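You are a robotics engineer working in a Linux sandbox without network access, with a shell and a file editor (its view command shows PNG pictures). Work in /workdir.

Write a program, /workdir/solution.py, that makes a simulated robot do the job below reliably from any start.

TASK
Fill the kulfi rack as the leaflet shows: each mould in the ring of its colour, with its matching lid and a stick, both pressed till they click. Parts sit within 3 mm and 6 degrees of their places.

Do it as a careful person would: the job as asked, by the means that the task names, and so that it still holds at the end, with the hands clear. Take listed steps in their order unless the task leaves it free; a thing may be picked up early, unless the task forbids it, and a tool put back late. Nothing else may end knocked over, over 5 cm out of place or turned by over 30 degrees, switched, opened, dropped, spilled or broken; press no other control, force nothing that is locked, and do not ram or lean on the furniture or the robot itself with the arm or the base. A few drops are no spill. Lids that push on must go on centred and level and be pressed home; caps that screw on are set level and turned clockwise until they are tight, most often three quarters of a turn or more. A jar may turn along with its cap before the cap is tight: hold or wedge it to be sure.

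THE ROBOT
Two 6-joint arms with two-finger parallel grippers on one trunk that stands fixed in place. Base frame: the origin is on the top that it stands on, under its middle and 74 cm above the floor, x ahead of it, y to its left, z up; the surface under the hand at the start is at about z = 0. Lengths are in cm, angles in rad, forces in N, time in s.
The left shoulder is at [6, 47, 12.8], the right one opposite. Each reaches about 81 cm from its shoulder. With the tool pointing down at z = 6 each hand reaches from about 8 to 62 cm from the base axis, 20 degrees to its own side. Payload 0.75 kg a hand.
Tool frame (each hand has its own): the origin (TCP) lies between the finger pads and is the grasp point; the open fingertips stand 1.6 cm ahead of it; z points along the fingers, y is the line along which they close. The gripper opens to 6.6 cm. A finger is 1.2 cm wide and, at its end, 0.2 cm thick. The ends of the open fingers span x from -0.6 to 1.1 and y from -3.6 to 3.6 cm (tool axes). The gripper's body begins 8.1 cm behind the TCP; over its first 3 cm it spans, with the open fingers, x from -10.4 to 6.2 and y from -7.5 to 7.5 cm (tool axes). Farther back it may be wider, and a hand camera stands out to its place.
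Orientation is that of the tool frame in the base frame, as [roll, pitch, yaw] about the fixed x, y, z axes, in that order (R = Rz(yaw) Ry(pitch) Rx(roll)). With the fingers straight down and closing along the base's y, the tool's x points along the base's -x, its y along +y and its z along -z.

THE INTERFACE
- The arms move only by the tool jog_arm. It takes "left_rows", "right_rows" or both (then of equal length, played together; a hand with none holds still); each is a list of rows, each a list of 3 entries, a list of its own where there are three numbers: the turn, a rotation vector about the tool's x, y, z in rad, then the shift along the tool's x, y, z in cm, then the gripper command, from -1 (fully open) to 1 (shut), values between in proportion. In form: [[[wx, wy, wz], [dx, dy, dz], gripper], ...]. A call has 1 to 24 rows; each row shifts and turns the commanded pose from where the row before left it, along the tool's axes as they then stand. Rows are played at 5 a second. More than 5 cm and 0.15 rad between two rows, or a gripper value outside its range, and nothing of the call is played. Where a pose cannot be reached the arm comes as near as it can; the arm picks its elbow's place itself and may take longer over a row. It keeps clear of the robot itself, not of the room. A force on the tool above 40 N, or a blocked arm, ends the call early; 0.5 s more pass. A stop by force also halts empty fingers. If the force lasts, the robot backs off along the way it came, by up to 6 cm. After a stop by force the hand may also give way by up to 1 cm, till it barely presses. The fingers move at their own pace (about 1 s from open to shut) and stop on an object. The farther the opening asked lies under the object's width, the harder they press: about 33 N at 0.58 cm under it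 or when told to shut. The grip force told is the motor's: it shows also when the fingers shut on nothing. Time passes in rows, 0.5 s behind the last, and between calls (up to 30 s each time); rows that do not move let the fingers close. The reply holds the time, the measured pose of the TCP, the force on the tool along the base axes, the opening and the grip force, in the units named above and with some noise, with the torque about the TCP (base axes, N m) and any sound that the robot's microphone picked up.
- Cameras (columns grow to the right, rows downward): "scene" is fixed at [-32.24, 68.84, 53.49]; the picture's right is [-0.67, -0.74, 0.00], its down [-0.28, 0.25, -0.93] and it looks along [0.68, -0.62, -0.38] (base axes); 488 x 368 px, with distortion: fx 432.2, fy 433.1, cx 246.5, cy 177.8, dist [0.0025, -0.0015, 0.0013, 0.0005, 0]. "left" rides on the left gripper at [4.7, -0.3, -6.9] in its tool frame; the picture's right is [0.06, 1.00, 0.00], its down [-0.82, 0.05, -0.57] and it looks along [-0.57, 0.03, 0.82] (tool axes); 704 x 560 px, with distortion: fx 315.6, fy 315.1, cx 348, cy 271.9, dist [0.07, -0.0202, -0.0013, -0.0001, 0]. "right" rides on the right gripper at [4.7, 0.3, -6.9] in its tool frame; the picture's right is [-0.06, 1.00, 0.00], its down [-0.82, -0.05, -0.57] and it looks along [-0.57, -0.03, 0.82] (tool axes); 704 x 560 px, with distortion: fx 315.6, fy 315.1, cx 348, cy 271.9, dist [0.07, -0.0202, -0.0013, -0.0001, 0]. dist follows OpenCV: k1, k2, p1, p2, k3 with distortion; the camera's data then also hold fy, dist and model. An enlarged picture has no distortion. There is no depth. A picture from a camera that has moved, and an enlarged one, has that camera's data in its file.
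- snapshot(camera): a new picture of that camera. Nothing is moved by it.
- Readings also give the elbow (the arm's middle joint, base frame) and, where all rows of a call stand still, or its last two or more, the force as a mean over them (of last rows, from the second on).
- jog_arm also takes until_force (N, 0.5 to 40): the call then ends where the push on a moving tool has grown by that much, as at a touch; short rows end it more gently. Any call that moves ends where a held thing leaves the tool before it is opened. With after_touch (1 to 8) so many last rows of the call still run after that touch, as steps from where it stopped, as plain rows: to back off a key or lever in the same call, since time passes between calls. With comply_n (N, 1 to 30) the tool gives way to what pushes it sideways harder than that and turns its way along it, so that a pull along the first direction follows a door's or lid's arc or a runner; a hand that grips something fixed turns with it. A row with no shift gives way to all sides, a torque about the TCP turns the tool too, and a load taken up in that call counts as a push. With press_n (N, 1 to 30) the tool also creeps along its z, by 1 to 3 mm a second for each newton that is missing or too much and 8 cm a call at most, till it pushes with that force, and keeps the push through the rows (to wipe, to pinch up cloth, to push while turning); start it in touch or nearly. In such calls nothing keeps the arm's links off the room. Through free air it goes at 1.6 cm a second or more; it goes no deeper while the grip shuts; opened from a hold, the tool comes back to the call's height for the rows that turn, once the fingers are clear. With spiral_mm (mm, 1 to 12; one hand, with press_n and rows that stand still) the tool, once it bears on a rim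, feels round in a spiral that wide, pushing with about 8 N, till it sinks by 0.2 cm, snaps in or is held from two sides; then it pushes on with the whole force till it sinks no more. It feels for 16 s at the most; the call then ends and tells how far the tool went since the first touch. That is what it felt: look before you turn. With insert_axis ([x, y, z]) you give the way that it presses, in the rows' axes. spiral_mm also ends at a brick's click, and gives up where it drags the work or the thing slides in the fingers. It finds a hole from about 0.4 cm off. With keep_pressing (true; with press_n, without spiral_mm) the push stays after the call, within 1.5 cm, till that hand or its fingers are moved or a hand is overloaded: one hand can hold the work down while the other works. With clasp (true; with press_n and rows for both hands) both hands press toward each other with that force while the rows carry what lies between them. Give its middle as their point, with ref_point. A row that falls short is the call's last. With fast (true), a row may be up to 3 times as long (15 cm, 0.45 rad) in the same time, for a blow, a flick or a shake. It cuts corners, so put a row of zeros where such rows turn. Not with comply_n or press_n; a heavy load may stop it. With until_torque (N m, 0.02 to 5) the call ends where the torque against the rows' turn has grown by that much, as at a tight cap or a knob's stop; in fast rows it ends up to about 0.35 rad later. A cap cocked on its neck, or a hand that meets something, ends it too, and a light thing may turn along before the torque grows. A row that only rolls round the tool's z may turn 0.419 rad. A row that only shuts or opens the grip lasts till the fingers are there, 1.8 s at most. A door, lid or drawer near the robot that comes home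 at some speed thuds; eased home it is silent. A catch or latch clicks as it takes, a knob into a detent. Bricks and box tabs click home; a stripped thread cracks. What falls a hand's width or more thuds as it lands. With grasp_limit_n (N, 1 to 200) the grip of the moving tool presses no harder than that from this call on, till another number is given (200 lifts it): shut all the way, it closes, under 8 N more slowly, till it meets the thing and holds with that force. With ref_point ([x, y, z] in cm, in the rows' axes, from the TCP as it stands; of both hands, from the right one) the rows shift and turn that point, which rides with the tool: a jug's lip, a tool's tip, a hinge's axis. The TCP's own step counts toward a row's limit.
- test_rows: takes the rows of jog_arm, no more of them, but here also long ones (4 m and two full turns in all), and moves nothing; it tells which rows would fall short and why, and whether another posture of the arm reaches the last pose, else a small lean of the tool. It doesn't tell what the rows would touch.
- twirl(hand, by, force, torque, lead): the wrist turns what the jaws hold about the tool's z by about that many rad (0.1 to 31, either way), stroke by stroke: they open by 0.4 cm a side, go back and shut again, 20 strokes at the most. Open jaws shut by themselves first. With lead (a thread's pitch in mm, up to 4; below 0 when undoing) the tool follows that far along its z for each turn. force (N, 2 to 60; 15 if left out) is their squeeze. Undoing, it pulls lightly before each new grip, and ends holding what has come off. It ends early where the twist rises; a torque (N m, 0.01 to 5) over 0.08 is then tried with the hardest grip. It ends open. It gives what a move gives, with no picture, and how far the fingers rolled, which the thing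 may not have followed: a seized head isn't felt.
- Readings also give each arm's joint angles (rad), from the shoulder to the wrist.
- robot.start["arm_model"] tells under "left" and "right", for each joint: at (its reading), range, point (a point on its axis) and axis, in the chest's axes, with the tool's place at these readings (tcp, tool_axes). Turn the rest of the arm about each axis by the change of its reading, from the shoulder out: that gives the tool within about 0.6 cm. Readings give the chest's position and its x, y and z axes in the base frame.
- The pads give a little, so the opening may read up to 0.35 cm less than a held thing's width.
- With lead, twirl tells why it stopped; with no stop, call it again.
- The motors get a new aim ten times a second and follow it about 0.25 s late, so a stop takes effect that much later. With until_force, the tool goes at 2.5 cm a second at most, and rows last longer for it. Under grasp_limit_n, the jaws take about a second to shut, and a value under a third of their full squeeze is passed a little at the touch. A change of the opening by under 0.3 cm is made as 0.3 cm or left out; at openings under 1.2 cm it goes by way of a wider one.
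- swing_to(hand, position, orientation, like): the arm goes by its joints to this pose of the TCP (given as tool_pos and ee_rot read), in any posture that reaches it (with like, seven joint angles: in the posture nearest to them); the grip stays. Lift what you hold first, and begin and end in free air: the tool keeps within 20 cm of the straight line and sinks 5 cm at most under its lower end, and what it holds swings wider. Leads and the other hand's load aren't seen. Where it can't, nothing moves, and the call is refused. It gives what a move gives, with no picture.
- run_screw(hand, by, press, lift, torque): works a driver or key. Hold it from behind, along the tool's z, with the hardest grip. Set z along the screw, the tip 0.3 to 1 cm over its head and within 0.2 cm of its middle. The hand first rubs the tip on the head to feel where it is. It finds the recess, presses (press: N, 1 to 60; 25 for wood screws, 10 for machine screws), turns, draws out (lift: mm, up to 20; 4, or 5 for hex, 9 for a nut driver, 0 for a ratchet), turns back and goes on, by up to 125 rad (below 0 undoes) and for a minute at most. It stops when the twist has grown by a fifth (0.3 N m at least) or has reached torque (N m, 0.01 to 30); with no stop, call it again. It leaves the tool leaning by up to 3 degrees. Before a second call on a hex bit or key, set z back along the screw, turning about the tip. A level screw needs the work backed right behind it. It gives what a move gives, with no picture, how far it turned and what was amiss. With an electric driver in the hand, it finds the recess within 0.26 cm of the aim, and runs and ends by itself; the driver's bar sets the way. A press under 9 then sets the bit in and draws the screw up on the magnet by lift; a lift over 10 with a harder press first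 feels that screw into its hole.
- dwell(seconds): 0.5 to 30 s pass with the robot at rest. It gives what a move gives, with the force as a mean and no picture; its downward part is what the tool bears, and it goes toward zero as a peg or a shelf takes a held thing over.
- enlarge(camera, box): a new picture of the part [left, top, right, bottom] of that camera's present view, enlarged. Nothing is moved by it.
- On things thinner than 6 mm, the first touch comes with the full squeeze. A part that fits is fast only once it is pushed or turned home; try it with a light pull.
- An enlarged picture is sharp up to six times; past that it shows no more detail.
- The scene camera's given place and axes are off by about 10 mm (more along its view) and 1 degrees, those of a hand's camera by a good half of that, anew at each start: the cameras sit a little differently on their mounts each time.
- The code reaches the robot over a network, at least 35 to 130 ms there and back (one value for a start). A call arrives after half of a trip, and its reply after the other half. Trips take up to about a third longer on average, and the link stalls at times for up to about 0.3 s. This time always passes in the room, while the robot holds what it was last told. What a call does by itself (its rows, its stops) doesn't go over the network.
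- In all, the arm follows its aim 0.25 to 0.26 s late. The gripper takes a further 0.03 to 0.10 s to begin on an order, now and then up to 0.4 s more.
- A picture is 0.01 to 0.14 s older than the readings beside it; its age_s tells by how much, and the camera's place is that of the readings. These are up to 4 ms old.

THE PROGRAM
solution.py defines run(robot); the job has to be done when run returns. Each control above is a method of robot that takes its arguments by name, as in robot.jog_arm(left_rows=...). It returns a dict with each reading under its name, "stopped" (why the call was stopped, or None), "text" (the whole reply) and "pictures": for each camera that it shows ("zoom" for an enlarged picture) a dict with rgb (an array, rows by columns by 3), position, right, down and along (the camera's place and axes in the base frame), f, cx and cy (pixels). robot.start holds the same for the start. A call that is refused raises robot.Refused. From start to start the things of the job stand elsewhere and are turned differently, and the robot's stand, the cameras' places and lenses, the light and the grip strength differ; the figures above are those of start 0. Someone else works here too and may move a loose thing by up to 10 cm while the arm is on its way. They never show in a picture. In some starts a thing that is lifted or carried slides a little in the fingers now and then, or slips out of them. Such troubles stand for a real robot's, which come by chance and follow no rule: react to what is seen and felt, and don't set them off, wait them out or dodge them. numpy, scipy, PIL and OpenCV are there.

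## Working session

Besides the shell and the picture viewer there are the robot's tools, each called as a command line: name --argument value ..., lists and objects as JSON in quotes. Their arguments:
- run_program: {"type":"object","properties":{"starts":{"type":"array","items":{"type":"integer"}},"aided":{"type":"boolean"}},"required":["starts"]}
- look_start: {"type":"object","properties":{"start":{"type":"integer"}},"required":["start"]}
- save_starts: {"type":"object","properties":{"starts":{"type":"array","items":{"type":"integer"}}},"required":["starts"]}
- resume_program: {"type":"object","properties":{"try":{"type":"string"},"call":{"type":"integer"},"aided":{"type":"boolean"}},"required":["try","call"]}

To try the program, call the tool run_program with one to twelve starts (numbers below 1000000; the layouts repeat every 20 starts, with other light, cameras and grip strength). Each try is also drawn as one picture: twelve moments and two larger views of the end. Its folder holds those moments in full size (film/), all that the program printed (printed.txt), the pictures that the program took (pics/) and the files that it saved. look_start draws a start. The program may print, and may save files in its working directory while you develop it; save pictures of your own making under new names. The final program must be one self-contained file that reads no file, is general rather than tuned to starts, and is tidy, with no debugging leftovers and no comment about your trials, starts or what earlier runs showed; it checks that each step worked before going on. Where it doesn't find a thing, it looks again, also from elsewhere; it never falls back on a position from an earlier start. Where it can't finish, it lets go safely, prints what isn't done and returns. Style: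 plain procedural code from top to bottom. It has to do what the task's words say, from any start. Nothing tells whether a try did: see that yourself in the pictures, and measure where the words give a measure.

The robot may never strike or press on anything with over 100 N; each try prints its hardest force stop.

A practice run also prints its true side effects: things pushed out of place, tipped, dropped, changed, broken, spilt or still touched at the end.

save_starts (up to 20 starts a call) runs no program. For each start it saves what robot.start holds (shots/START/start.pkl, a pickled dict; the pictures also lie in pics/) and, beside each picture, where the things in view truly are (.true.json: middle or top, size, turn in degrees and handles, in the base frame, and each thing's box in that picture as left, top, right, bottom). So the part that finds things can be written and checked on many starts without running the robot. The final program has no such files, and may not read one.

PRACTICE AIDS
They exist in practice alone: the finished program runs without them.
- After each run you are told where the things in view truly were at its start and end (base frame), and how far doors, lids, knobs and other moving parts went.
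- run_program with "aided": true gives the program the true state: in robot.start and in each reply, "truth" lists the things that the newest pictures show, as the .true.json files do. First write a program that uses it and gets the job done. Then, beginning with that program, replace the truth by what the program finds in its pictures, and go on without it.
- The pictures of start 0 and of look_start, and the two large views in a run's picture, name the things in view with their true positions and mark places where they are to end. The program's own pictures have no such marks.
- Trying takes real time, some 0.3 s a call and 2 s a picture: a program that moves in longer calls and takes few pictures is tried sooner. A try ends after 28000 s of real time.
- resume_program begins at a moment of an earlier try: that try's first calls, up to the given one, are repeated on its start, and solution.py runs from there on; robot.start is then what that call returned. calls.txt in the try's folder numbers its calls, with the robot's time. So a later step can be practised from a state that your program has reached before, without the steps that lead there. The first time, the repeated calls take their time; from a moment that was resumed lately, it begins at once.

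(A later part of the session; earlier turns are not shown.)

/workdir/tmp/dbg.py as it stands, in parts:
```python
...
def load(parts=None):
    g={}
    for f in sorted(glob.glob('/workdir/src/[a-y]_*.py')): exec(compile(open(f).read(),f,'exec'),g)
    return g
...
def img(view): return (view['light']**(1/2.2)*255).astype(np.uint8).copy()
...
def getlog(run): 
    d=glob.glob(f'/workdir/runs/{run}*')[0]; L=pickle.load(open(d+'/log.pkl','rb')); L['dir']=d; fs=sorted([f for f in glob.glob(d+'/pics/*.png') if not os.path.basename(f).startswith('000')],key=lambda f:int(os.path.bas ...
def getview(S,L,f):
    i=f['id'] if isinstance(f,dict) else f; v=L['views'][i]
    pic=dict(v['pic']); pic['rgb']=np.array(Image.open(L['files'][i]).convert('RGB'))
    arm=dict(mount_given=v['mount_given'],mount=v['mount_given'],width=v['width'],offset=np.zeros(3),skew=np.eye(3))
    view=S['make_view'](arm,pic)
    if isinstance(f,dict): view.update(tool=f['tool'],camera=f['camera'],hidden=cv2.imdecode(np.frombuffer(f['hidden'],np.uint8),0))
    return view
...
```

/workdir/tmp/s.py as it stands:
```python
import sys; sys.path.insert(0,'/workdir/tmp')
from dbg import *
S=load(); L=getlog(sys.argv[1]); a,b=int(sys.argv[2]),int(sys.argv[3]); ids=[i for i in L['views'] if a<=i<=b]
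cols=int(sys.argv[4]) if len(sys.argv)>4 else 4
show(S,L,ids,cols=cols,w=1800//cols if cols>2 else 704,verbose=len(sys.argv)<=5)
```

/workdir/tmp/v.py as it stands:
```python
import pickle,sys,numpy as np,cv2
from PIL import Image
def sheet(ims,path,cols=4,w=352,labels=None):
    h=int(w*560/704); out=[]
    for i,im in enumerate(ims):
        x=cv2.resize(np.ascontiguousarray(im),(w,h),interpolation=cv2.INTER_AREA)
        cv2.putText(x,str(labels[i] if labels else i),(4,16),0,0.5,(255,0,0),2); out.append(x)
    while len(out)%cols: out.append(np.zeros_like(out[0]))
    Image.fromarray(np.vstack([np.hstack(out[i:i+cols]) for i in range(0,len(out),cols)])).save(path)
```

run_program --starts '[1,0,9,14]' --aided true

```text
start 1: the program ran to its end; ended at 731 s after 804 calls; force stops 2, the hardest at 42 N; side effects: none; picture: runs/018_start1/film.png
truly, at the start (base frame, cm): kulfi rack middle [38.3, 6.9, 2.8], turned -17.0 degrees; pink kulfi mould middle [25.3, 30.7, 5.3], turned -91.0 degrees; yellow kulfi mould middle [38.6, 40.9, 5.3], turned -91.0 degrees; green kulfi mould middle [42.3, 30.3, 5.3], turned -91.0 degrees; orange kulfi mould middle [33.8, 30.5, 5.3], turned -91.0 degrees; blue kulfi mould middle [29.6, 41.1, 5.3], turned -91.0 degrees; pink mould lid middle [38.8, -16.2, 1.2], turned -94.0 degrees; kulfi stick middle [24.3, -22.2, 4.9], turned -94.0 degrees; yellow mould lid middle [25.9, -9.0, 1.2], turned -94.0 degrees; kulfi stick middle [29.1, -22.5, 4.9], turned -94.0 degrees; green mould lid middle [29.8, -15.6, 1.2], turned -94.0 degrees; kulfi stick middle [33.9, -22.8, 4.9], turned -94.0 degrees; orange mould lid middle [43.5, -10.0, 1.2], turned -94.0 degrees; kulfi stick middle [38.6, -23.1, 4.9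], turned -94.0 degrees; blue mould lid middle [34.7, -9.5, 1.2], turned -94.0 degrees; kulfi stick middle [43.4, -23.4, 4.9], turned -94.0 degrees
truly, at the end (base frame, cm): kulfi rack middle [38.3, 6.9, 2.8], turned -17.0 degrees; pink kulfi mould middle [32.1, 12.3, 5.8], turned -104.0 degrees; yellow kulfi mould middle [39.3, 10.0, 5.8], turned -127.0 degrees; green kulfi mould middle [46.6, 7.9, 5.8], turned -105.0 degrees; orange kulfi mould middle [33.6, 4.9, 5.8], turned -117.0 degrees; blue kulfi mould middle [41.0, 2.6, 5.8], turned -130.0 degrees; pink mould lid middle [32.1, 12.3, 10.5], turned 74.0 degrees; kulfi stick middle [49.6, 20.3, 0.9], turned 154.0 degrees; yellow mould lid middle [39.3, 10.0, 10.5], turned -46.0 degrees; kulfi stick middle [39.3, 10.0, 11.2], turned -98.0 degrees; green mould lid middle [46.6, 7.9, 10.5], turned 48.0 degrees; kulfi stick middle [32.1, 12.3, 11.2], turned -70.0 degrees; orange mould lid middle [33.6, 4.9, 10.5], turned -61.0 degrees; kulfi stick middle [41.0, 2.6, 11.2], turned -86.0 degrees; blue mould lid middle [41.0, 2.6, 10.5], turned -97.0 degrees; kulfi stick middle [33.6, 4.9, 11.2], turned -75.0 degrees
STOP 532 stopped in row 3 (right hand): the force on the tool passed its limit at 42 N (the readings are from after the stop); the commanded pose is now the measured one ['step_to:197', 'put_in:931', 'do_sticks:1009', 'run:1036']
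STOP 738 stopped in row 1 (left hand): the force on the tool passed its limit at 40 N (the readings are from after the stop); the commanded pose is now the measured one ['press_home:225', 'press_stick:973', 'do_stick_presses:1016', 'run:1036']
742 RESULT stick click green False
cpu 27 calls 804

start 0: the program ran to its end; ended at 688 s after 720 calls; force stops 1, the hardest at 41 N; side effects: none; picture: runs/018_start0/film.png
truly, at the start (base frame, cm): kulfi rack middle [21.6, -0.9, 2.8], turned -158.0 degrees; pink kulfi mould middle [20.4, 19.7, 5.3], turned -91.0 degrees; yellow kulfi mould middle [33.7, 29.9, 5.3], turned -91.0 degrees; green kulfi mould middle [37.4, 19.3, 5.3], turned -91.0 degrees; orange kulfi mould middle [28.9, 19.5, 5.3], turned -91.0 degrees; blue kulfi mould middle [24.7, 30.1, 5.3], turned -91.0 degrees; pink mould lid middle [34.1, -25.3, 1.2], turned -83.0 degrees; kulfi stick middle [21.0, -34.0, 4.9], turned -83.0 degrees; yellow mould lid middle [20.1, -20.7, 1.2], turned -83.0 degrees; kulfi stick middle [25.8, -33.3, 4.9], turned -83.0 degrees; green mould lid middle [25.2, -26.5, 1.2], turned -83.0 degrees; kulfi stick middle [30.5, -32.7, 4.9], turned -83.0 degrees; orange mould lid middle [37.5, -18.4, 1.2], turned -83.0 degrees; kulfi stick middle [35.3, -32.1, 4.9], turned -83.0 degrees; blue mould lid middle [28.8, -19.5, 1.2], turned -83.0 degrees; kulfi stick middle [40.1, -31.5, 4.9], turned -83.0 degrees
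truly, at the end (base frame, cm): kulfi rack middle [21.6, -0.9, 2.8], turned -158.0 degrees; pink kulfi mould middle [29.8, -1.2, 5.8], turned -91.0 degrees; yellow kulfi mould middle [22.8, -4.0, 5.8], turned -130.0 degrees; green kulfi mould middle [15.8, -6.7, 5.8], turned -128.0 degrees; orange kulfi mould middle [23.9, 3.5, 5.8], turned -111.0 degrees; blue kulfi mould middle [16.9, 0.8, 5.8], turned -123.0 degrees; pink mould lid middle [29.8, -1.2, 10.5], turned -102.0 degrees; kulfi stick middle [23.9, 3.5, 11.2], turned -26.0 degrees; yellow mould lid middle [22.8, -4.0, 10.5], turned -123.0 degrees; kulfi stick middle [29.8, -1.2, 11.2], turned -46.0 degrees; green mould lid middle [15.8, -6.7, 10.5], turned -88.0 degrees; kulfi stick middle [16.9, 0.8, 11.2], turned -29.0 degrees; orange mould lid middle [23.9, 3.5, 10.5], turned -60.0 degrees; kulfi stick middle [22.8, -4.0, 11.2], turned -44.0 degrees; blue mould lid middle [16.9, 0.8, 10.5], turned -56.0 degrees; kulfi stick middle [15.8, -6.7, 11.2], turned -41.0 degrees
STOP 312 stopped in row 1 (right hand): the force on the tool passed its limit at 41 N (the readings are from after the stop); the commanded pose is now the measured one ['step_to:197', 'settle:203', 'take:877', 'put_in:915']
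cpu 27 calls 720

start 9: the program ran to its end; ended at 675 s after 733 calls; force stops 0; side effects: none; picture: runs/018_start9/film.png
truly, at the start (base frame, cm): kulfi rack middle [28.3, 8.8, 2.8], turned 127.0 degrees; pink kulfi mould middle [24.3, 29.7, 5.3], turned -87.0 degrees; yellow kulfi mould middle [36.8, 40.8, 5.3], turned -87.0 degrees; green kulfi mould middle [41.2, 30.5, 5.3], turned -87.0 degrees; orange kulfi mould middle [32.7, 30.1, 5.3], turned -87.0 degrees; blue kulfi mould middle [27.8, 40.4, 5.3], turned -87.0 degrees; pink mould lid middle [38.9, -17.8, 1.2], turned -85.0 degrees; kulfi stick middle [25.5, -26.0, 4.9], turned -85.0 degrees; yellow mould lid middle [25.1, -12.7, 1.2], turned -85.0 degrees; kulfi stick middle [30.3, -25.5, 4.9], turned -85.0 degrees; green mould lid middle [30.0, -18.6, 1.2], turned -85.0 degrees; kulfi stick middle [35.1, -25.1, 4.9], turned -85.0 degrees; orange mould lid middle [42.6, -11.1, 1.2], turned -85.0 degrees; kulfi stick middle [39.8, -24.7, 4.9], turned -85.0 degrees; blue mould lid middle [33.8, -11.9, 1.2], turned -85.0 degrees; kulfi stick middle [44.6, -24.2, 4.9], turned -85.0 degrees
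truly, at the end (base frame, cm): kulfi rack middle [28.3, 8.8, 2.8], turned 127.0 degrees; pink kulfi mould middle [30.2, 0.7, 5.8], turned -107.0 degrees; yellow kulfi mould middle [25.7, 6.9, 5.8], turned -141.0 degrees; green kulfi mould middle [21.0, 13.0, 5.8], turned -128.0 degrees; orange kulfi mould middle [33.2, 7.7, 5.8], turned -110.0 degrees; blue kulfi mould middle [28.7, 13.8, 5.8], turned -130.0 degrees; pink mould lid middle [30.2, 0.7, 10.5], turned -103.0 degrees; kulfi stick middle [28.7, 13.8, 11.2], turned -58.0 degrees; yellow mould lid middle [25.7, 6.9, 10.5], turned -77.0 degrees; kulfi stick middle [21.0, 13.0, 11.2], turned -67.0 degrees; green mould lid middle [21.0, 13.0, 10.5], turned 61.0 degrees; kulfi stick middle [33.2, 7.7, 11.2], turned -57.0 degrees; orange mould lid middle [33.2, 7.7, 10.5], turned -46.0 degrees; kulfi stick middle [25.7, 6.9, 11.2], turned -51.0 degrees; blue mould lid middle [28.7, 13.8, 10.5], turned -109.0 degrees; kulfi stick middle [30.2, 0.7, 11.2], turned -57.0 degrees
cpu 26 calls 733

start 14: the program ran to its end; ended at 722 s after 788 calls; force stops 0; side effects: none; picture: runs/018_start14/film.png
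truly, at the start (base frame, cm): kulfi rack middle [33.8, 8.0, 2.8], turned 58.0 degrees; pink kulfi mould middle [24.5, 31.0, 5.3], turned -90.0 degrees; yellow kulfi mould middle [37.5, 41.5, 5.3], turned -90.0 degrees; green kulfi mould middle [41.5, 31.0, 5.3], turned -90.0 degrees; orange kulfi mould middle [33.0, 31.0, 5.3], turned -90.0 degrees; blue kulfi mould middle [28.5, 41.5, 5.3], turned -90.0 degrees; pink mould lid middle [37.3, -19.0, 1.2], turned -92.0 degrees; kulfi stick middle [23.0, -25.4, 4.9], turned -92.0 degrees; yellow mould lid middle [24.2, -12.2, 1.2], turned -92.0 degrees; kulfi stick middle [27.8, -25.6, 4.9], turned -92.0 degrees; green mould lid middle [28.3, -18.7, 1.2], turned -92.0 degrees; kulfi stick middle [32.6, -25.7, 4.9], turned -92.0 degrees; orange mould lid middle [41.7, -12.7, 1.2], turned -92.0 degrees; kulfi stick middle [37.4, -25.9, 4.9], turned -92.0 degrees; blue mould lid middle [32.9, -12.4, 1.2], turned -92.0 degrees; kulfi stick middle [42.1, -26.0, 4.9], turned -92.0 degrees
truly, at the end (base frame, cm): kulfi rack middle [33.8, 8.0, 2.8], turned 58.0 degrees; pink kulfi mould middle [26.9, 3.3, 5.8], turned -113.0 degrees; yellow kulfi mould middle [31.0, 9.8, 5.8], turned -136.0 degrees; green kulfi mould middle [35.0, 16.2, 5.8], turned -113.0 degrees; orange kulfi mould middle [34.5, 3.0, 5.8], turned -116.0 degrees; blue kulfi mould middle [38.6, 9.5, 5.8], turned -124.0 degrees; pink mould lid middle [26.9, 3.3, 10.5], turned 62.0 degrees; kulfi stick middle [35.0, 16.2, 11.2], turned -66.0 degrees; yellow mould lid middle [31.0, 9.8, 10.5], turned -111.0 degrees; kulfi stick middle [38.6, 9.5, 11.2], turned -79.0 degrees; green mould lid middle [35.0, 16.2, 10.5], turned 59.0 degrees; kulfi stick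 middle [31.0, 9.8, 11.2], turned -66.0 degrees; orange mould lid middle [34.5, 3.0, 10.5], turned -68.0 degrees; kulfi stick middle [34.5, 3.0, 11.2], turned -75.0 degrees; blue mould lid middle [38.6, 9.5, 10.5], turned -37.0 degrees; kulfi stick middle [26.9, 3.3, 11.2], turned -62.0 degrees
cpu 26 calls 788
```

```bash
cd /workdir && cat > tmp/n.py <<'E'
import sys; sys.path.insert(0,'/workdir/tmp')
from dbg import *
L=getlog(sys.argv[1]); a,b=int(sys.argv[2]),int(sys.argv[3]); word=sys.argv[4] if len(sys.argv)>4 else None
notes={}
for x in L['notes']: notes.setdefault(x[0],[]).append(x[1:])
last={}
for n,name,k,r,w in L['calls']:
    T=r.get('truth') or []; T=T['things'] if isinstance(T,dict) else T
    if not a<=n<=b: continue
    h='left' if 'left_rows' in k else 'right' if 'right_rows' in k else None
    ws=[x.split(':')[0] for x in w[1:4]]
    if name in('snapshot','enlarge'):
        fs=[f for f in L['fits'] if f['id']==n]; best={}
        for f in fs:
            key=(f['what'][:6],f['by'] if f['by'] not in('polish','search_parts') else 'spot')
            if key not in best or f['support']>best[key]['support']: best[key]=f
        print(n,'snap',ws[:2],' '.join(f"{k[0]}{f['pose'][0]}{np.degrees(f['pose'][1][:2,2]).round(0)}:{f['support']:.2f}" for k,f in best.items()))
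        if word: print('      T',[(t['name'].split()[0][:2]+t['name'].split()[-1][0],t['centre'],t['tilt']) for t in T if any(x in t['name'] for x in word.split(',')) and (t['centre'][2]>5.5 or len(sys.argv)>5)])
    elif h: print(n,h[0],len(k[h+'_rows']),np.array(r[h+'_tool_pos']),np.array(r[h+'_force']).round(0),r[h+'_gripper_width'],(r['stopped'] or '')[:20],r.get('heard',''),ws[:2],*[' '.join(str(y) for y in x) for x in notes.get(n,[])])
    else: print(n,name)
E
python3 tmp/n.py 018_start1 505 540 stick,green; python3 tmp/n.py 018_start0 303 320 lid all | cut -c1-330
```

```text
505 r 1 [ 24.38 -22.57   7.77] [ 2.  4. -1.] 3.56   ['step_to', 'settle']
506 r 2 [ 24.51 -22.61   7.78] [ 2.  4. -1.] 1.08   ['set_fingers', 'take']
507 r 4 [ 23.17 -23.14  12.59] [ 1.  1. -5.] 1.09   ['step_to', 'take']
508 r 3 [ 24.88 -23.61  19.59] [ 0. -1. -4.] 1.09   ['travel', 'take']
509 snap ['take', 'put_in'] whole_[ 25.22 -23.4   16.47][-6. -4.]:0.77
      T [('grm', [46.5, 7.8, 5.8], 0), ('kus', [25.2, -23.0, 16.8], 7), ('grl', [46.5, 7.8, 10.5], 0)]
510 r 10 [39.04  1.77 20.65] [-6. -7. -3.] 1.09   ['travel', 'put_in']
511 snap ['put_in', 'do_sticks'] whole_[39.35  1.93 17.53][-3. -7.]:0.52 filled[38.53  6.49  5.53][ 1. -0.]:0.55 covere[46.82  7.44  9.51][ 1. -0.]:0.62
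      T [('grm', [46.5, 7.8, 5.8], 0), ('kus', [39.0, 2.6, 17.5], 7), ('grl', [46.5, 7.8, 10.5], 0)]
512 r 8 [45.01  5.2  18.96] [-10. -12.  -5.] 1.09   ['step_to', 'settle']
513 r 2 [45.27  5.01 19.11] [7. 9. 2.] 1.09   ['step_to', 'settle']
514 r 2 [45.21  4.96 19.81] [12. 16.  4.] 1.09   ['step_to', 'settle'] station stick green 0 [ 0.17  0.04 -0.48]
515 snap ['put_in', 'do_sticks'] whole_[45.18  5.05 16.65][ 1. -0.]:0.79 filled[38.35  6.54  5.56][ 1. -1.]:0.47 covere[46.63  7.49  9.55][ 0. -0.]:0.69
      T [('grm', [46.5, 7.8, 5.8], 0), ('kus', [45.0, 5.5, 16.6], 0), ('grl', [46.5, 7.8, 10.5], 0)]
516 r 3 [45.91  6.58 19.63] [ -8. -10.  -4.] 1.09   ['step_to', 'settle']
517 r 2 [45.34  5.66 18.53] [10. 13.  7.] 1.09   ['step_to', 'settle']
518 r 2 [46.1   6.43 18.59] [-8. -8. -0.] 1.08   ['step_to', 'settle']
519 r 2 [45.68  5.88 18.56] [10. 12.  8.] 1.08   ['step_to', 'settle']
520 r 2 [45.84  6.04 18.56] [-6. -9.  2.] 1.08   ['step_to', 'settle'] station stick green 1 [-0.76 -1.32 -1.35]
521 snap ['put_in', 'do_sticks'] whole_[45.8   6.11 15.55][ 0. -2.]:0.80 filled[38.41  6.45  5.61][ 1. -1.]:0.40 covere[46.7   7.44  9.6 ][ 1. -1.]:0.61
      T [('grm', [46.6, 7.8, 5.8], 1), ('kus', [45.7, 6.6, 15.4], 2), ('grl', [46.5, 7.7, 10.5], 1)]
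522 r 1 [45.93  6.37 18.56] [-8. -8.  1.] 1.08   ['step_to', 'settle']
523 r 2 [45.58  5.84 18.51] [ 8. 11. 10.] 1.08   ['step_to', 'settle']
524 r 2 [46.04  6.39 18.52] [-6. -6.  9.] 1.09   ['step_to', 'settle']
525 r 1 [45.78  5.78 18.49] [ 6. 11. 15.] 1.08   ['step_to', 'settle']
526 r 2 [46.06  6.43 18.5 ] [-6. -6. 12.] 1.09   ['step_to', 'settle'] station stick green 2 [-0.68 -0.98 -1.01]
527 r 1 [45.88  6.04 18.49] [ 4.  6. 18.] 1.08   ['step_to', 'put_in'] lower stick green 4.8 [-0.86 -1.36 -0.52]
528 r 3 [46.34  6.9  18.23] [-4. -6. 18.] 1.08   ['step_to', 'put_in'] lower stick green 4.3 [-0.37 -0.48 -0.28]
529 r 2 [45.9   6.49 18.22] [ 6.  9. 21.] 1.08   ['step_to', 'put_in'] lower stick green 3.7 [-0.81 -0.9   0.31]
530 r 4 [46.54  7.35 17.73] [-5. -5. 24.] 1.07   ['step_to', 'put_in'] lower stick green 2.8 [-0.16 -0.    0.72]
531 r 2 [46.73  7.73 17.33] [-4. -2. 25.] 1.08   ['step_to', 'put_in'] lower stick green 1.8 [0.06 0.41 1.32]
532 r 3 [46.85  7.83 17.24] [3. 4. 2.] 1.08 stopped in row 3 (ri  ['step_to', 'put_in'] lower stick green 0.9 [0.19 0.52 2.13]
533 r 3 [46.9   7.86 17.15] [ 3.  6. 11.] 1.07   ['step_to', 'put_in'] lower stick green 0.4 [0.25 0.58 2.54]
534 snap ['peek', 'put_in'] 
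      T [('grm', [46.4, 7.7, 5.8], 3), ('kus', [46.4, 7.9, 14.9], 28), ('grl', [46.2, 7.5, 10.6], 4)]
535 r 2 [47.11  7.39 15.67] [0. 1. 2.] 2.98   ['set_fingers', 'put_in']
536 r 4 [45.72  5.05 17.46] [11. 14.  3.] 2.98   ['step_to', 'withdraw']
537 snap ['peek', 'put_in'] 
      T [('grm', [46.6, 7.9, 5.8], 0), ('grl', [46.6, 7.9, 10.5], 0)]
538 r 2 [44.7   3.83 20.97] [-3. -3. -3.] 3.58   ['travel', 'rise']
539 r 8 [ 28.81 -23.05  22.39] [4. 5. 2.] 3.58   ['travel', 'go_to']
540 r 5 [ 27.42 -25.37  11.98] [-0.  1.  3.] 3.58   ['step_to', 'take']
303 snap ['take', 'put_in'] lid_co[ 20.   -19.9    0.23][ 1. -2.]:0.76
      T [('pil', [29.8, -1.2, 10.6], 0), ('yel', [20.0, -20.7, 1.2], 0), ('grl', [25.2, -26.4, 1.2], 0), ('orl', [23.9, 3.5, 10.6], 0), ('bll', [16.9, 0.8, 10.6], 0)]
304 r 4 [ 20.05 -19.54   3.37] [1. 1. 3.] 6.6   ['step_to', 'settle']
305 snap ['take', 'put_in'] lid_co[ 20.   -19.89   0.25][ 1. -2.]:0.72
      T [('pil', [29.8, -1.2, 10.6], 0), ('yel', [20.0, -20.7, 1.2], 0), ('grl', [25.2, -26.4, 1.2], 0), ('orl', [23.9, 3.5, 10.6], 0), ('bll', [16.9, 0.8, 10.6], 0)]
306 r 2 [ 19.93 -19.47   1.95] [-0. -1.  9.] 6.6   ['step_to', 'settle']
307 snap ['take', 'put_in'] lid_co[ 19.95 -19.63   0.03][-1.  1.]:0.59
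      T [('pil', [29.8, -1.2, 10.6], 0), ('yel', [20.0, -20.7, 1.2], 0), ('grl', [25.2, -26.4, 1.2], 0), ('orl', [23.9, 3.5, 10.6], 0), ('bll', [16.9, 0.8, 10.6], 0)]
308 r 1 [ 19.94 -19.34   1.93] [ -4. -11.  13.] 6.6   ['step_to', 'settle']
309 r 1 [ 19.95 -19.27   1.95] [ -4. -14.  20.] 6.6   ['step_to', 'settle']
310 r 1 [ 19.96 -19.26   1.94] [ -5. -16.  25.] 6.6   ['step_to', 'settle']
311 r 1 [ 19.96 -19.25   1.94] [ -4. -16.  30.] 6.6   ['step_to', 'settle']
312 r 1 [ 19.95 -19.24   1.97] [1. 3. 5.] 6.6 stopped in row 1 (ri  ['step_to', 'settle']
313 r 2 [ 19.87 -19.17   1.96] [-1. -2.  1.] 5.06   ['set_fingers', 'take']
314 r 4 [ 19.93 -18.93   7.16] [ 1.  1. -5.] 5.06   ['step_to', 'take']
315 r 3 [ 19.8  -19.3   15.25] [ 0.  0. -4.] 5.01   ['travel', 'take']
316 snap ['take', 'put_in'] lid_co[ 20.02 -20.07  13.7 ][1. 0.]:0.80
      T [('pil', [29.8, -1.2, 10.6], 0), ('yel', [20.1, -20.7, 14.5], 1), ('grl', [25.4, -26.2, 1.2], 0), ('orl', [23.9, 3.5, 10.6], 0), ('bll', [16.9, 0.8, 10.6], 0)]
317 r 5 [ 19.92 -10.7   16.13] [-3. -6. -3.] 4.98   ['travel', 'put_in']
318 snap ['put_in', 'do_lids'] lid_co[ 19.76 -11.63  14.91][ 5. 14.]:0.59 filled[21.53 -0.26  5.66][ 0. -1.]:0.52 seated[22.79 -3.43 10.54][ 0. -1.]:0.44
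      T [('pil', [29.8, -1.2, 10.6], 0), ('yel', [19.8, -12.2, 15.4], 0), ('grl', [25.4, -26.2, 1.2], 0), ('orl', [23.9, 3.5, 10.6], 0), ('bll', [16.9, 0.8, 10.6], 0)]
319 r 6 [21.84 -5.73 15.06] [1. 1. 3.] 4.98   ['step_to', 'settle'] station lid yellow 0 [ 0.1  -0.06 -0.07]
320 snap ['put_in', 'do_lids'] lid_co[21.83 -6.09 13.33][ -3. -12.]:0.57 filled[21.43 -0.18  5.84][ 1. -1.]:0.44 seated[22.71 -3.3  10.74][ 1. -1.]:0.00
      T [('pil', [29.8, -1.2, 10.6], 0), ('yel', [21.8, -7.0, 14.0], 15), ('grl', [25.4, -26.2, 1.2], 0), ('orl', [23.9, 3.5, 10.6], 0), ('bll', [16.9, 0.8, 10.6], 0)]
```

```bash
cd /workdir && python3 tmp/s.py 018_start0 303 330 3 q; python3 - <<'E'
import sys; sys.path.insert(0,'/workdir/tmp')
from dbg import *
L=getlog('018_start1')
for n,name,k,r,w in L['calls']:
    if n in (504,505,506,507,508,510,512,513,514,516,517,518): print(n,np.array(r['right_joint angles'])*1000,np.array([x[1] for x in k['right_rows']]).sum(0),np.array([x[0] for x in k['right_rows']]).sum(0),[l for l in r['text'].splitlines() if not l.startswith(('left','right','chest','t:','truth'))])
import collections
c=collections.Counter()
for run in ('018_start1','018_start0','018_start9','018_start14'):
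  for n,name,k,r,w in getlog(run)['calls']:
    for l in r['text'].splitlines():
        if not l.startswith(('left_','right_','chest','t:','truth')): c[l[:60]]+=1
print(c.most_common(20))
E
```

```text
Traceback (most recent call last):
  File "<stdin>", line 5, in <module>
KeyError: 'right_joint angles'
```

```bash
cd /workdir && python3 - <<'E'
import sys; sys.path.insert(0,'/workdir/tmp')
from dbg import *
L=getlog('018_start1')
for n,name,k,r,w in L['calls']:
    if name=='jog_arm' and 498<n<519: print(n,np.array(r['right_joint angles'])*1000,np.array([x[1] for x in k['right_rows']]).sum(0),np.array([x[0] for x in k['right_rows']]).sum(0),[l for l in r['text'].splitlines() if not l.startswith(('left','right','chest','t:','truth'))])
import collections
c=collections.Counter()
for run in ('018_start1','018_start0','018_start9','018_start14'):
  for n,name,k,r,w in getlog(run)['calls']:
    for l in r['text'].splitlines():
        if not l.startswith(('left_','right_','chest','t:','truth')): c[l[:30]]+=1
print(c.most_common(12))
E
```

```text
499 [ 1136.  -300.     0.  2625. -1201.   360.  1649.] [0.81 0.21 1.63] [-0.   -0.03 -0.01] []
500 [ 1150.  -298.     0.  2625. -1047.   396.  1504.] [ 1.15 -0.36 -0.14] [ 0.03  0.05 -0.01] []
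501 [ 1150.  -298.     0.  2625. -1086.   389.  1553.] [-1.04  0.36 -0.28] [-0.02 -0.03  0.02] []
502 [ 1150.  -298.     0.  2621. -1103.   389.  1567.] [-0.3   0.18 -0.1 ] [-0.01 -0.01 -0.  ] []
503 [ 1147.  -305.     0.  2621. -1072.   379.  1517.] [ 0.49 -0.25 -0.  ] [ 0.    0.01 -0.01] []
505 [ 1140.  -311.     0.  2621. -1058.   382.  1513.] [-0.02 -0.27  0.04] [ 0.01 -0.    0.01] []
506 [ 1140.  -311.     0.  2625. -1087.   382.  1543.] [0. 0. 0.] [0. 0. 0.] []
507 [1145. -475.    0. 2517. -546.  588.  977.] [-2.7   0.8  -4.87] [-0.03  0.06 -0.  ] []
508 [1014. -592.    0. 2367. -283.  716.  492.] [-5.23 -1.22 -4.92] [-0.04 -0.05 -0.1 ] []
510 [ 946.  363.    0. 1302.  122.  782. -126.] [-21.91   6.49  17.99] [-0.24 -0.   -0.26] []
512 [ 894.  766.    0.  620.  124. 1199. -108.] [-3.5  -3.45  5.01] [0.   0.14 0.04] []
513 [ 881.  768.    0.  614.  148. 1203. -133.] [-0.58 -0.16 -1.32] [-0.02 -0.02 -0.01] []
514 [ 881.  749.    0.  634.  154. 1185. -138.] [-0.46  0.16 -1.11] [-0.   -0.02 -0.01] []
516 [ 892.  888.    0.  379.  136. 1283. -103.] [-0.54  0.29  2.73] [0.01 0.01 0.01] []
517 [ 892.  745.    0.  693.  138. 1105. -122.] [ 1.67 -0.42 -0.24] [ 0.01 -0.01  0.01] []
518 [ 892.  918.    0.  347.  120. 1309.  -91.] [-0.81 -0.25  1.33] [0.   0.04 0.  ] []
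[('right joints allow a turn abou', 1131), ('left joints allow a turn about', 1114), ('taken', 746), ('stops so far: 1, the hardest a', 475), ('stops so far: 2, the hardest a', 54), ('heard: snap', 39), ('right hand out of reach, appro', 1), ('stopped in row 3 (right hand):', 1), ('stopped in row 1 (left hand): ', 1), ('stopped in row 1 (right hand):', 1)]
```

View /workdir/tmp/a.png

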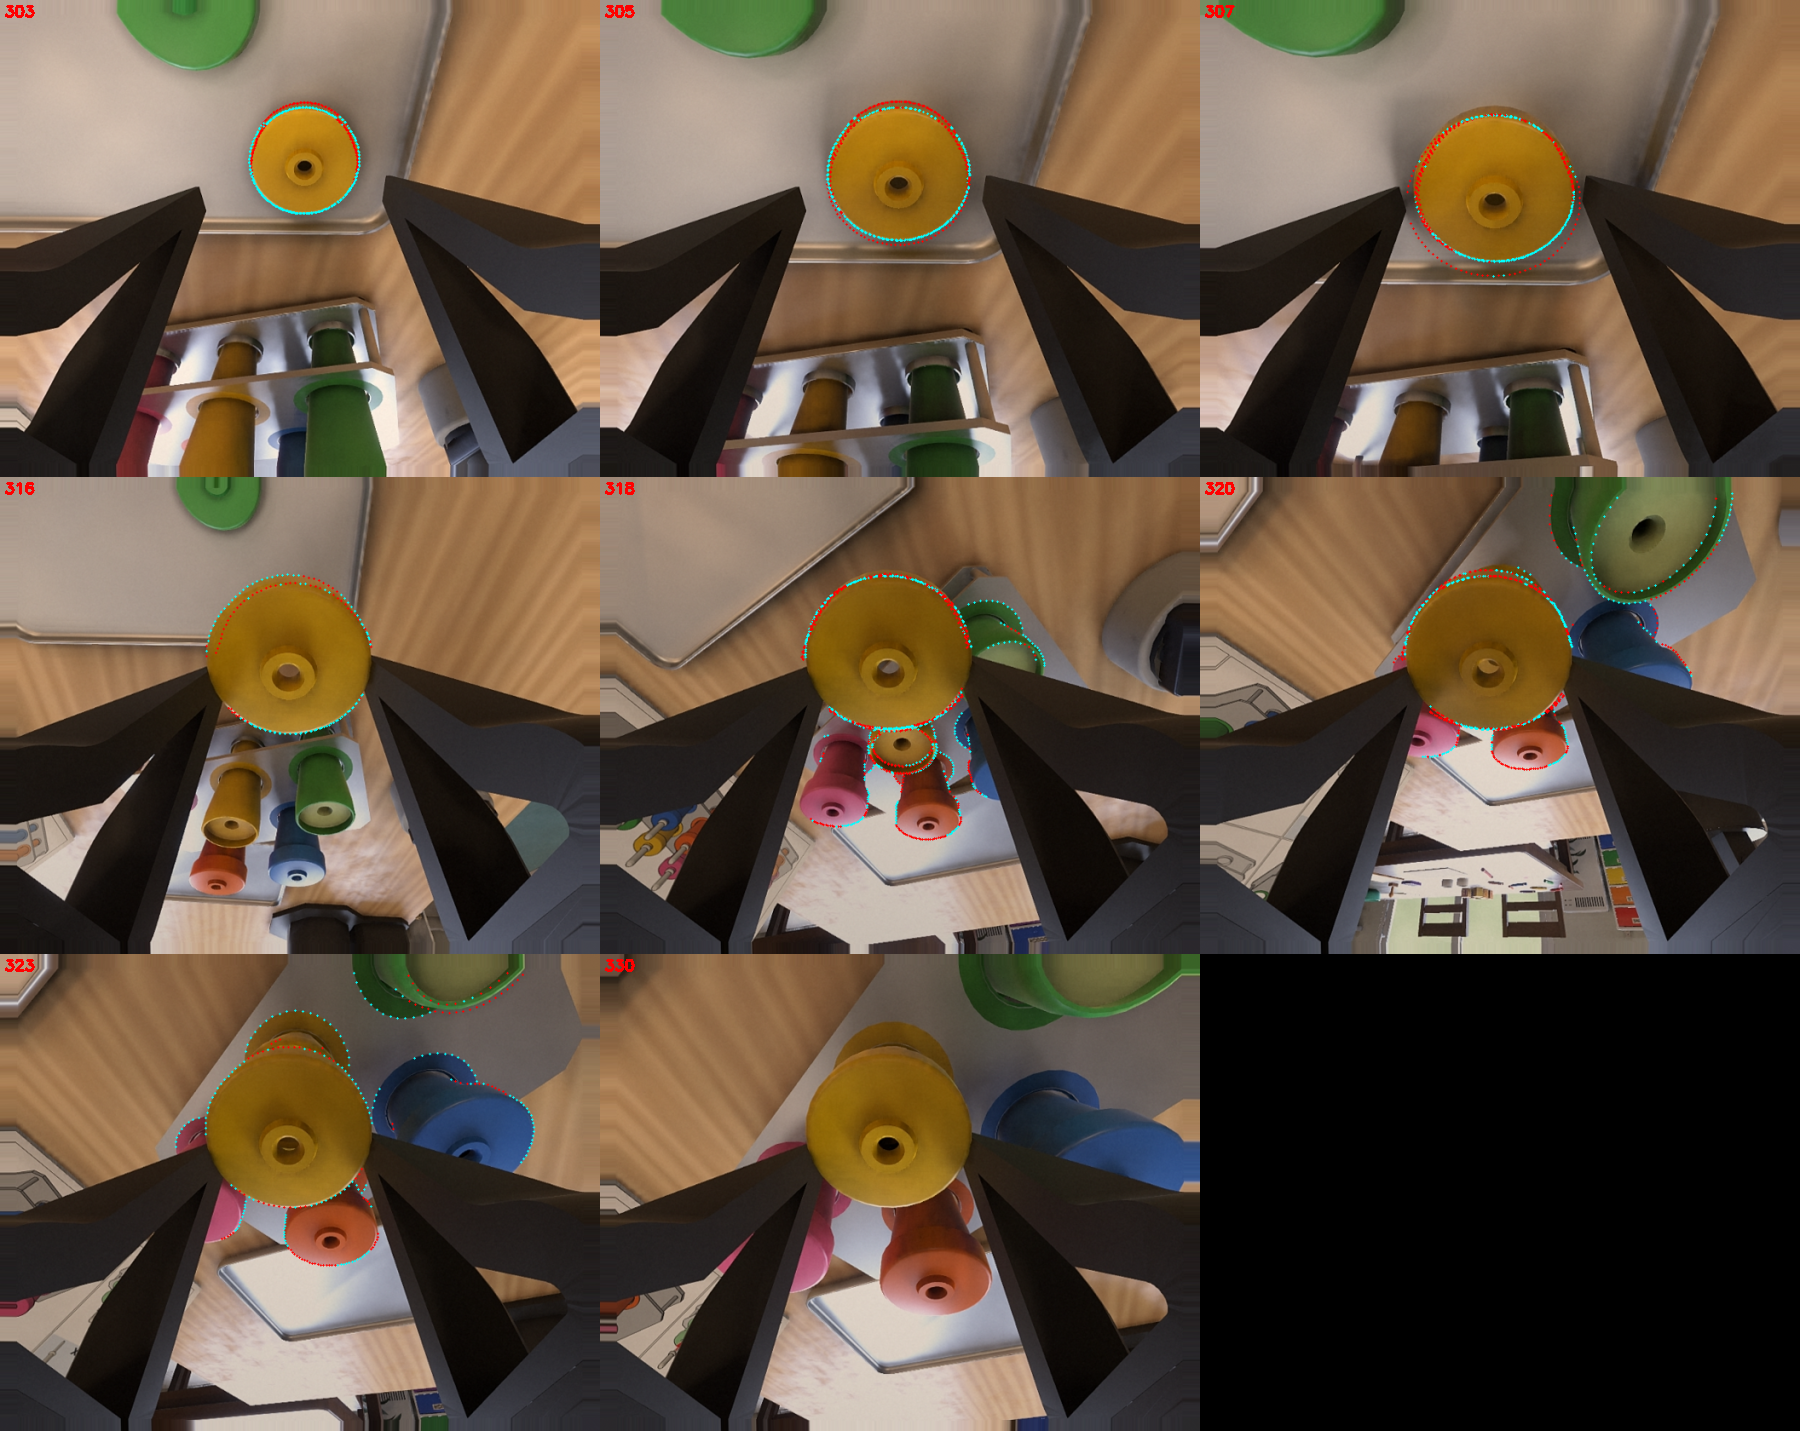

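```bash
cd /workdir && cat > tmp/st.py <<'E'
import sys; sys.path.insert(0,'/workdir/tmp')
from dbg import *
for run in sys.argv[1:]:
    L=getlog(run); R={n:r for n,_,_,r,_ in L['calls']}; rows={}
    for x in L['notes']:
        if x[1] in('station','lower') and x[2]!='mould':
            side='right'; r=R[x[0]]
            if 'right_tool_pos' not in r: continue
            p=np.array(r[side+'_tool_pos']); w=p[:2]-[6,-47]; d=np.linalg.norm(w); w/=d; e=x[5]
            rows.setdefault((x[2],x[3]),[]).append(f"{e[:2]@w*10:3.0f},{(w[0]*e[1]-w[1]*e[0])*10:2.0f},{e[2]*10:3.0f}"+('|' if x[1]=='station' else ' '))
            rows[(x[2],x[3])][0:0]=[] ; rows[(x[2],x[3],'d')]=(d,r['right_joint angles'][3])
    print(run)
    for k,v in rows.items():
        if len(k)==2: print(f"{k[0][0]}{k[1][0]} {rows[k+('d',)][0]:.0f} {rows[k+('d',)][1]:.2f}",' '.join(v))
E
python3 tmp/st.py 018_start1 018_start0 018_start9 018_start14
```

```text
018_start1
lg 68 0.85   1,-0,  3|   0,-1,  1|  -1,-0, -1|  -0,-0, -3   -1, 0, -6   -0, 1, -2    0, 0,  1    1, 0,  3 
ly 65 0.81   1,-0, -4|  -1, 1,  0|  -1,-1, -4|   0,-0,  2    1, 0,  3    1, 0, -4    0, 0, -0    0,-0,  2 
lp 64 0.84   1,-1, -0|   0,-1, -1|   2,-1,  0|  -0,-2, -4    0,-1,  0    1, 1,  1    1,-0, -1    1,-0,  3 
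lb 60 0.83   0,-1, -0|   1,-0, -1|  -0, 0,  2|   1, 1,  1    1,-0,  5    0,-0,  1    1,-1,  0    1,-1,  3 
lo 59 0.73  -2,-0, -0|  -0,-0, -2|  -0, 0, -2|   0, 1, -1    1, 1,  3    1,-1, -0    0,-1,  2    1, 1,  1 
sg 68 0.38   1,-1, -5| -15,-2,-13| -12,-0,-10| -16,-1, -5   -6, 0, -3  -12, 1,  3   -1, 1,  7    4, 2, 13    5, 2, 21    6, 1, 25 
sy 65 0.92  -2, 1, -2|  -1,-1,  1|  -1,-0, -0|   0, 1, -2    0, 1, -3    0, 0, -1   -1, 0,  1   -1,-1,  1   -2, 1, -4   -2,-0,  1 
sp 64 0.92   2, 0,  2|   0,-1, -1|  -0,-1,  0|  -0,-1,  4    0,-1, -3    0,-1, -0   -1,-1,  1   -1, 0,  3   -1, 0, -4   -2,-0, -3 
sb 60 0.89  -1,-0,  0|  -0,-1, -0|  -1,-1, -1|   1, 0, -4   -0,-0,  2   -0,-1, -1    1,-0,  1   -1,-0,  0   -1,-0, -3   -1, 0, -3 
so 58 0.89   0,-2,  1|   0, 1, -0|  -0,-0, -3|  -1, 1, -2   -1,-0, -1    0,-0, -0    1, 1, -1    0, 0, -0    1,-0,  2    1,-0, -1 
018_start0
lo 54 0.97  -1, 1, -1|   0,-1,  1|   0,-0,  1|   1,-1,  1    0, 1, -2    0, 1,  0    0,-1, -0    0, 0,  3 
lp 52 1.30  -1, 0,  0|  -0,-0, -2|   0,-0, -0|   0,-0,  1   -1,-0, -3   -0,-1, -2    1,-1,  1    2,-1,  2 
lb 50 1.19   1, 1,  0|  -1,-1, -2|  -0,-1,  1|  -0, 1, -1   -0, 0, -1    0, 0, -1    0,-1, -0    1,-1,  0 
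ly 48 1.34  -0,-1, -1|   1,-1, -2|   0,-0,  0|   1,-1,  0    1,-1, -0   -0, 0,  0   -1,-0, -0    0, 0,  1 
lg 42 1.85  -1,-1,  1|  -1,-1, -0|  -1,-1, -1|   0,-1, -1   -0,-0, -1    0,-0,  1    1,-1,  3    1,-0,  4 
so 54 1.07   0,-1, -1|  -1,-2,  0|   0,-1,  1|   0,-1, -1   -0,-1, -0   -0,-1, -0   -0,-1,  0   -1,-1, -0    0,-1, -1   -1, 1, -3 
sp 52 1.04   0,-2,  1|  -0,-1,  0|   0, 0,  0|  -0, 0, -0   -0, 0,  2   -1, 0,  0    0, 0,  0   -0,-0, -3   -0,-2,  1    0,-1, -0 
sb 50 1.13   0,-2,  0|   0,-2,  1|  -0,-0, -3|   0, 0, -3    0, 0, -5   -0, 0, -1   -0,-0, -0    0,-0, -0   -0,-0, -0    0,-0,  2 
sy 47 1.29  -1,-1,  1|   1,-1, -0|   0,-0,  1|  -1,-1, -3    1,-1,  2   -1,-1,  2    0,-1,  0    0,-1, -0    0, 0, -2   -0, 0, -0 
sg 43 1.53   2,-1, -1|   0,-0, -2|   1,-0, -1|   1,-0, -2    0,-2,  1   -0,-0, -0   -1,-0,  2   -1,-0, -2   -1,-1, -2   -1,-1, -2 
018_start9
lb 64 0.79  -3,-1, -2|   1,-0,  0|   0, 0,  1|   1, 0,  3   -1, 0, -3   -0, 0, -2   -0,-0, -0    1, 0,  3 
lg 61 0.81   1, 1,  3|   0, 1,  1|   1,-1,  1|  -1,-1, -2   -2,-0,  2    1,-1, -0    1,-1, -1    2,-1,  2 
lo 61 0.67  -2,-1, -1|  -0,-1, -1|   1, 0, -3|   0, 0, -4    1, 0,  1    1,-1,  2    0,-0, -1    1,-0,  2 
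ly 57 0.78  -3,-1, -1|  -0,-1, -0|   2,-2, -4|  -0, 1,  0   -1, 0, -3   -1,-1,  0   -0,-0, -1    1,-0,  2 
lp 54 0.72  -1, 0,  2|  -1, 0, -2|  -1, 0, -0|  -2, 0, -1   -1, 0, -4   -1, 0,  3   -1,-1,  1   -0,-1,  1 
sb 64 0.95   0,-0, -5|   0, 2,  1|   1, 1,  3|   1, 1,  6    1, 1,  0    0, 1,  1   -1, 1, -5   -0,-0, -2   -1,-1, -2   -1,-1, -2 
sg 61 0.93   1,-0, -3|   0,-0, -3|   0,-0, -0|  -1,-1,  1    0,-1,  3    0,-0, -1   -0,-0, -3   -0,-0, -4   -1,-0, -1   -1,-0, -1 
so 61 0.86  -0, 2, -3|   0, 1, -0|  -1, 0,  0|  -1, 1, -2   -0, 1, -2   -1,-0,  1   -0,-0,  2   -0, 0,  2   -1,-0, -5    1,-0, -1 
sy 57 0.81   0,-0, -1|   1,-1,  1|  -0, 0,  0|  -0, 0, -3   -1, 0, -3   -1, 0, -4   -1, 0, -2   -0, 0, -2   -0,-0,  1    0,-0,  0 
sp 53 0.82   0,-1, -1|  -0,-1, -1|   1,-0,  0|   1,-1, -3    0,-1,  1   -0,-1,  1   -1,-1, -0   -0,-0, -5   -1, 1, -1   -2, 1, -4 
018_start14
lg 69 0.84   1,-0, -1|  -1,-1, -2|   0,-1,  2|  -1, 0,  1   -0, 1, -0    0,-1, -0    0,-1,  1    0,-1,  3 
lb 65 0.83  -1,-0,  0|  -2, 0,  0|   1, 0,  3|   0,-1,  0   -1,-1, -2   -1,-0,  1    1, 1, -1    2,-0,  2 
ly 62 0.90  -1,-3, -5|   1,-1,  0|   0, 0,  1|  -0,-1,  1    0,-2, -0    0, 1, -0    0, 1, -1    1,-1,  1 
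lo 58 0.80   2,-1,  2|   1, 1, -1|   1, 1, -0|   0, 1, -2   -1, 0, -4   -2,-1,  1   -1,-0,  4    2, 0,  1 
lp 55 1.07   2, 0,  5|   1,-1, -1|  -0, 0, -1|  -0,-0, -1    0,-1, -1   -0,-1,  2   -0,-1,  1    1,-0,  2 
sg 69 0.94   2,-0,  0|  -1,-1, -0|   1,-1,  2|   1,-1, -2   -0,-2, -3    0,-2, -2   -1,-1, -6   -1,-1, -6   -1,-1, -3   -1,-0,  1 
sb 65 0.87   3,-0, -2|  -0,-1,  1|   0,-1, -1|  -0,-1, -1   -1,-2, -0    0,-1, -1   -1,-1, -5   -1,-0, -5   -2,-0, -5   -1,-0, -1 
sy 62 0.87  -0,-2,  0|  -1,-2,  2|  -1,-0,  2|   1,-0, -1   -0,-0,  1   -1,-1,  0   -1,-1, -0   -2,-0, -1   -1,-1, -4   -1,-1,  0 
so 57 0.92   0,-2,  1|  -2,-0,  0|  -1,-1, -2|   0,-0, -4   -0, 1,  1   -0,-0,  1   -1, 0, -2   -0, 0, -3   -1,-1, -4   -1,-0, -4 
sp 55 0.95   2,-0,  5|  -1, 0,  3|   0,-1,  0|   0,-2, -2   -1,-1,  1   -0,-0, -3   -0,-0, -1   -0, 1,  3   -1, 0, -5   -1, 0, -2 
```

```bash
cd /workdir && cat > tmp/t19.py <<'E'
import sys; sys.path.insert(0,'/workdir/tmp')
from dbg import *
S=load(); ims=[]
for run in ('018_start0','018_start1','018_start9','018_start14'):
    L=getlog(run); seen=set()
    for f in L['fits']:
        if f['what']=='lid_contours' and f['by']=='spot_held' and f['colour'] not in seen and f['support']>.5:
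            seen.add(f['colour']); v=getview(S,L,f); u=S['project'](v,f['pose'][0]+f['pose'][1][:,2]*.8).astype(int)
            ims.append(img(v)[max(u[1]-112,0):u[1]+112,u[0]-140:u[0]+140])
sheet(ims,'/workdir/tmp/a.png',cols=5,w=380)
E
python3 tmp/t19.py
```

```text
(no output)
```

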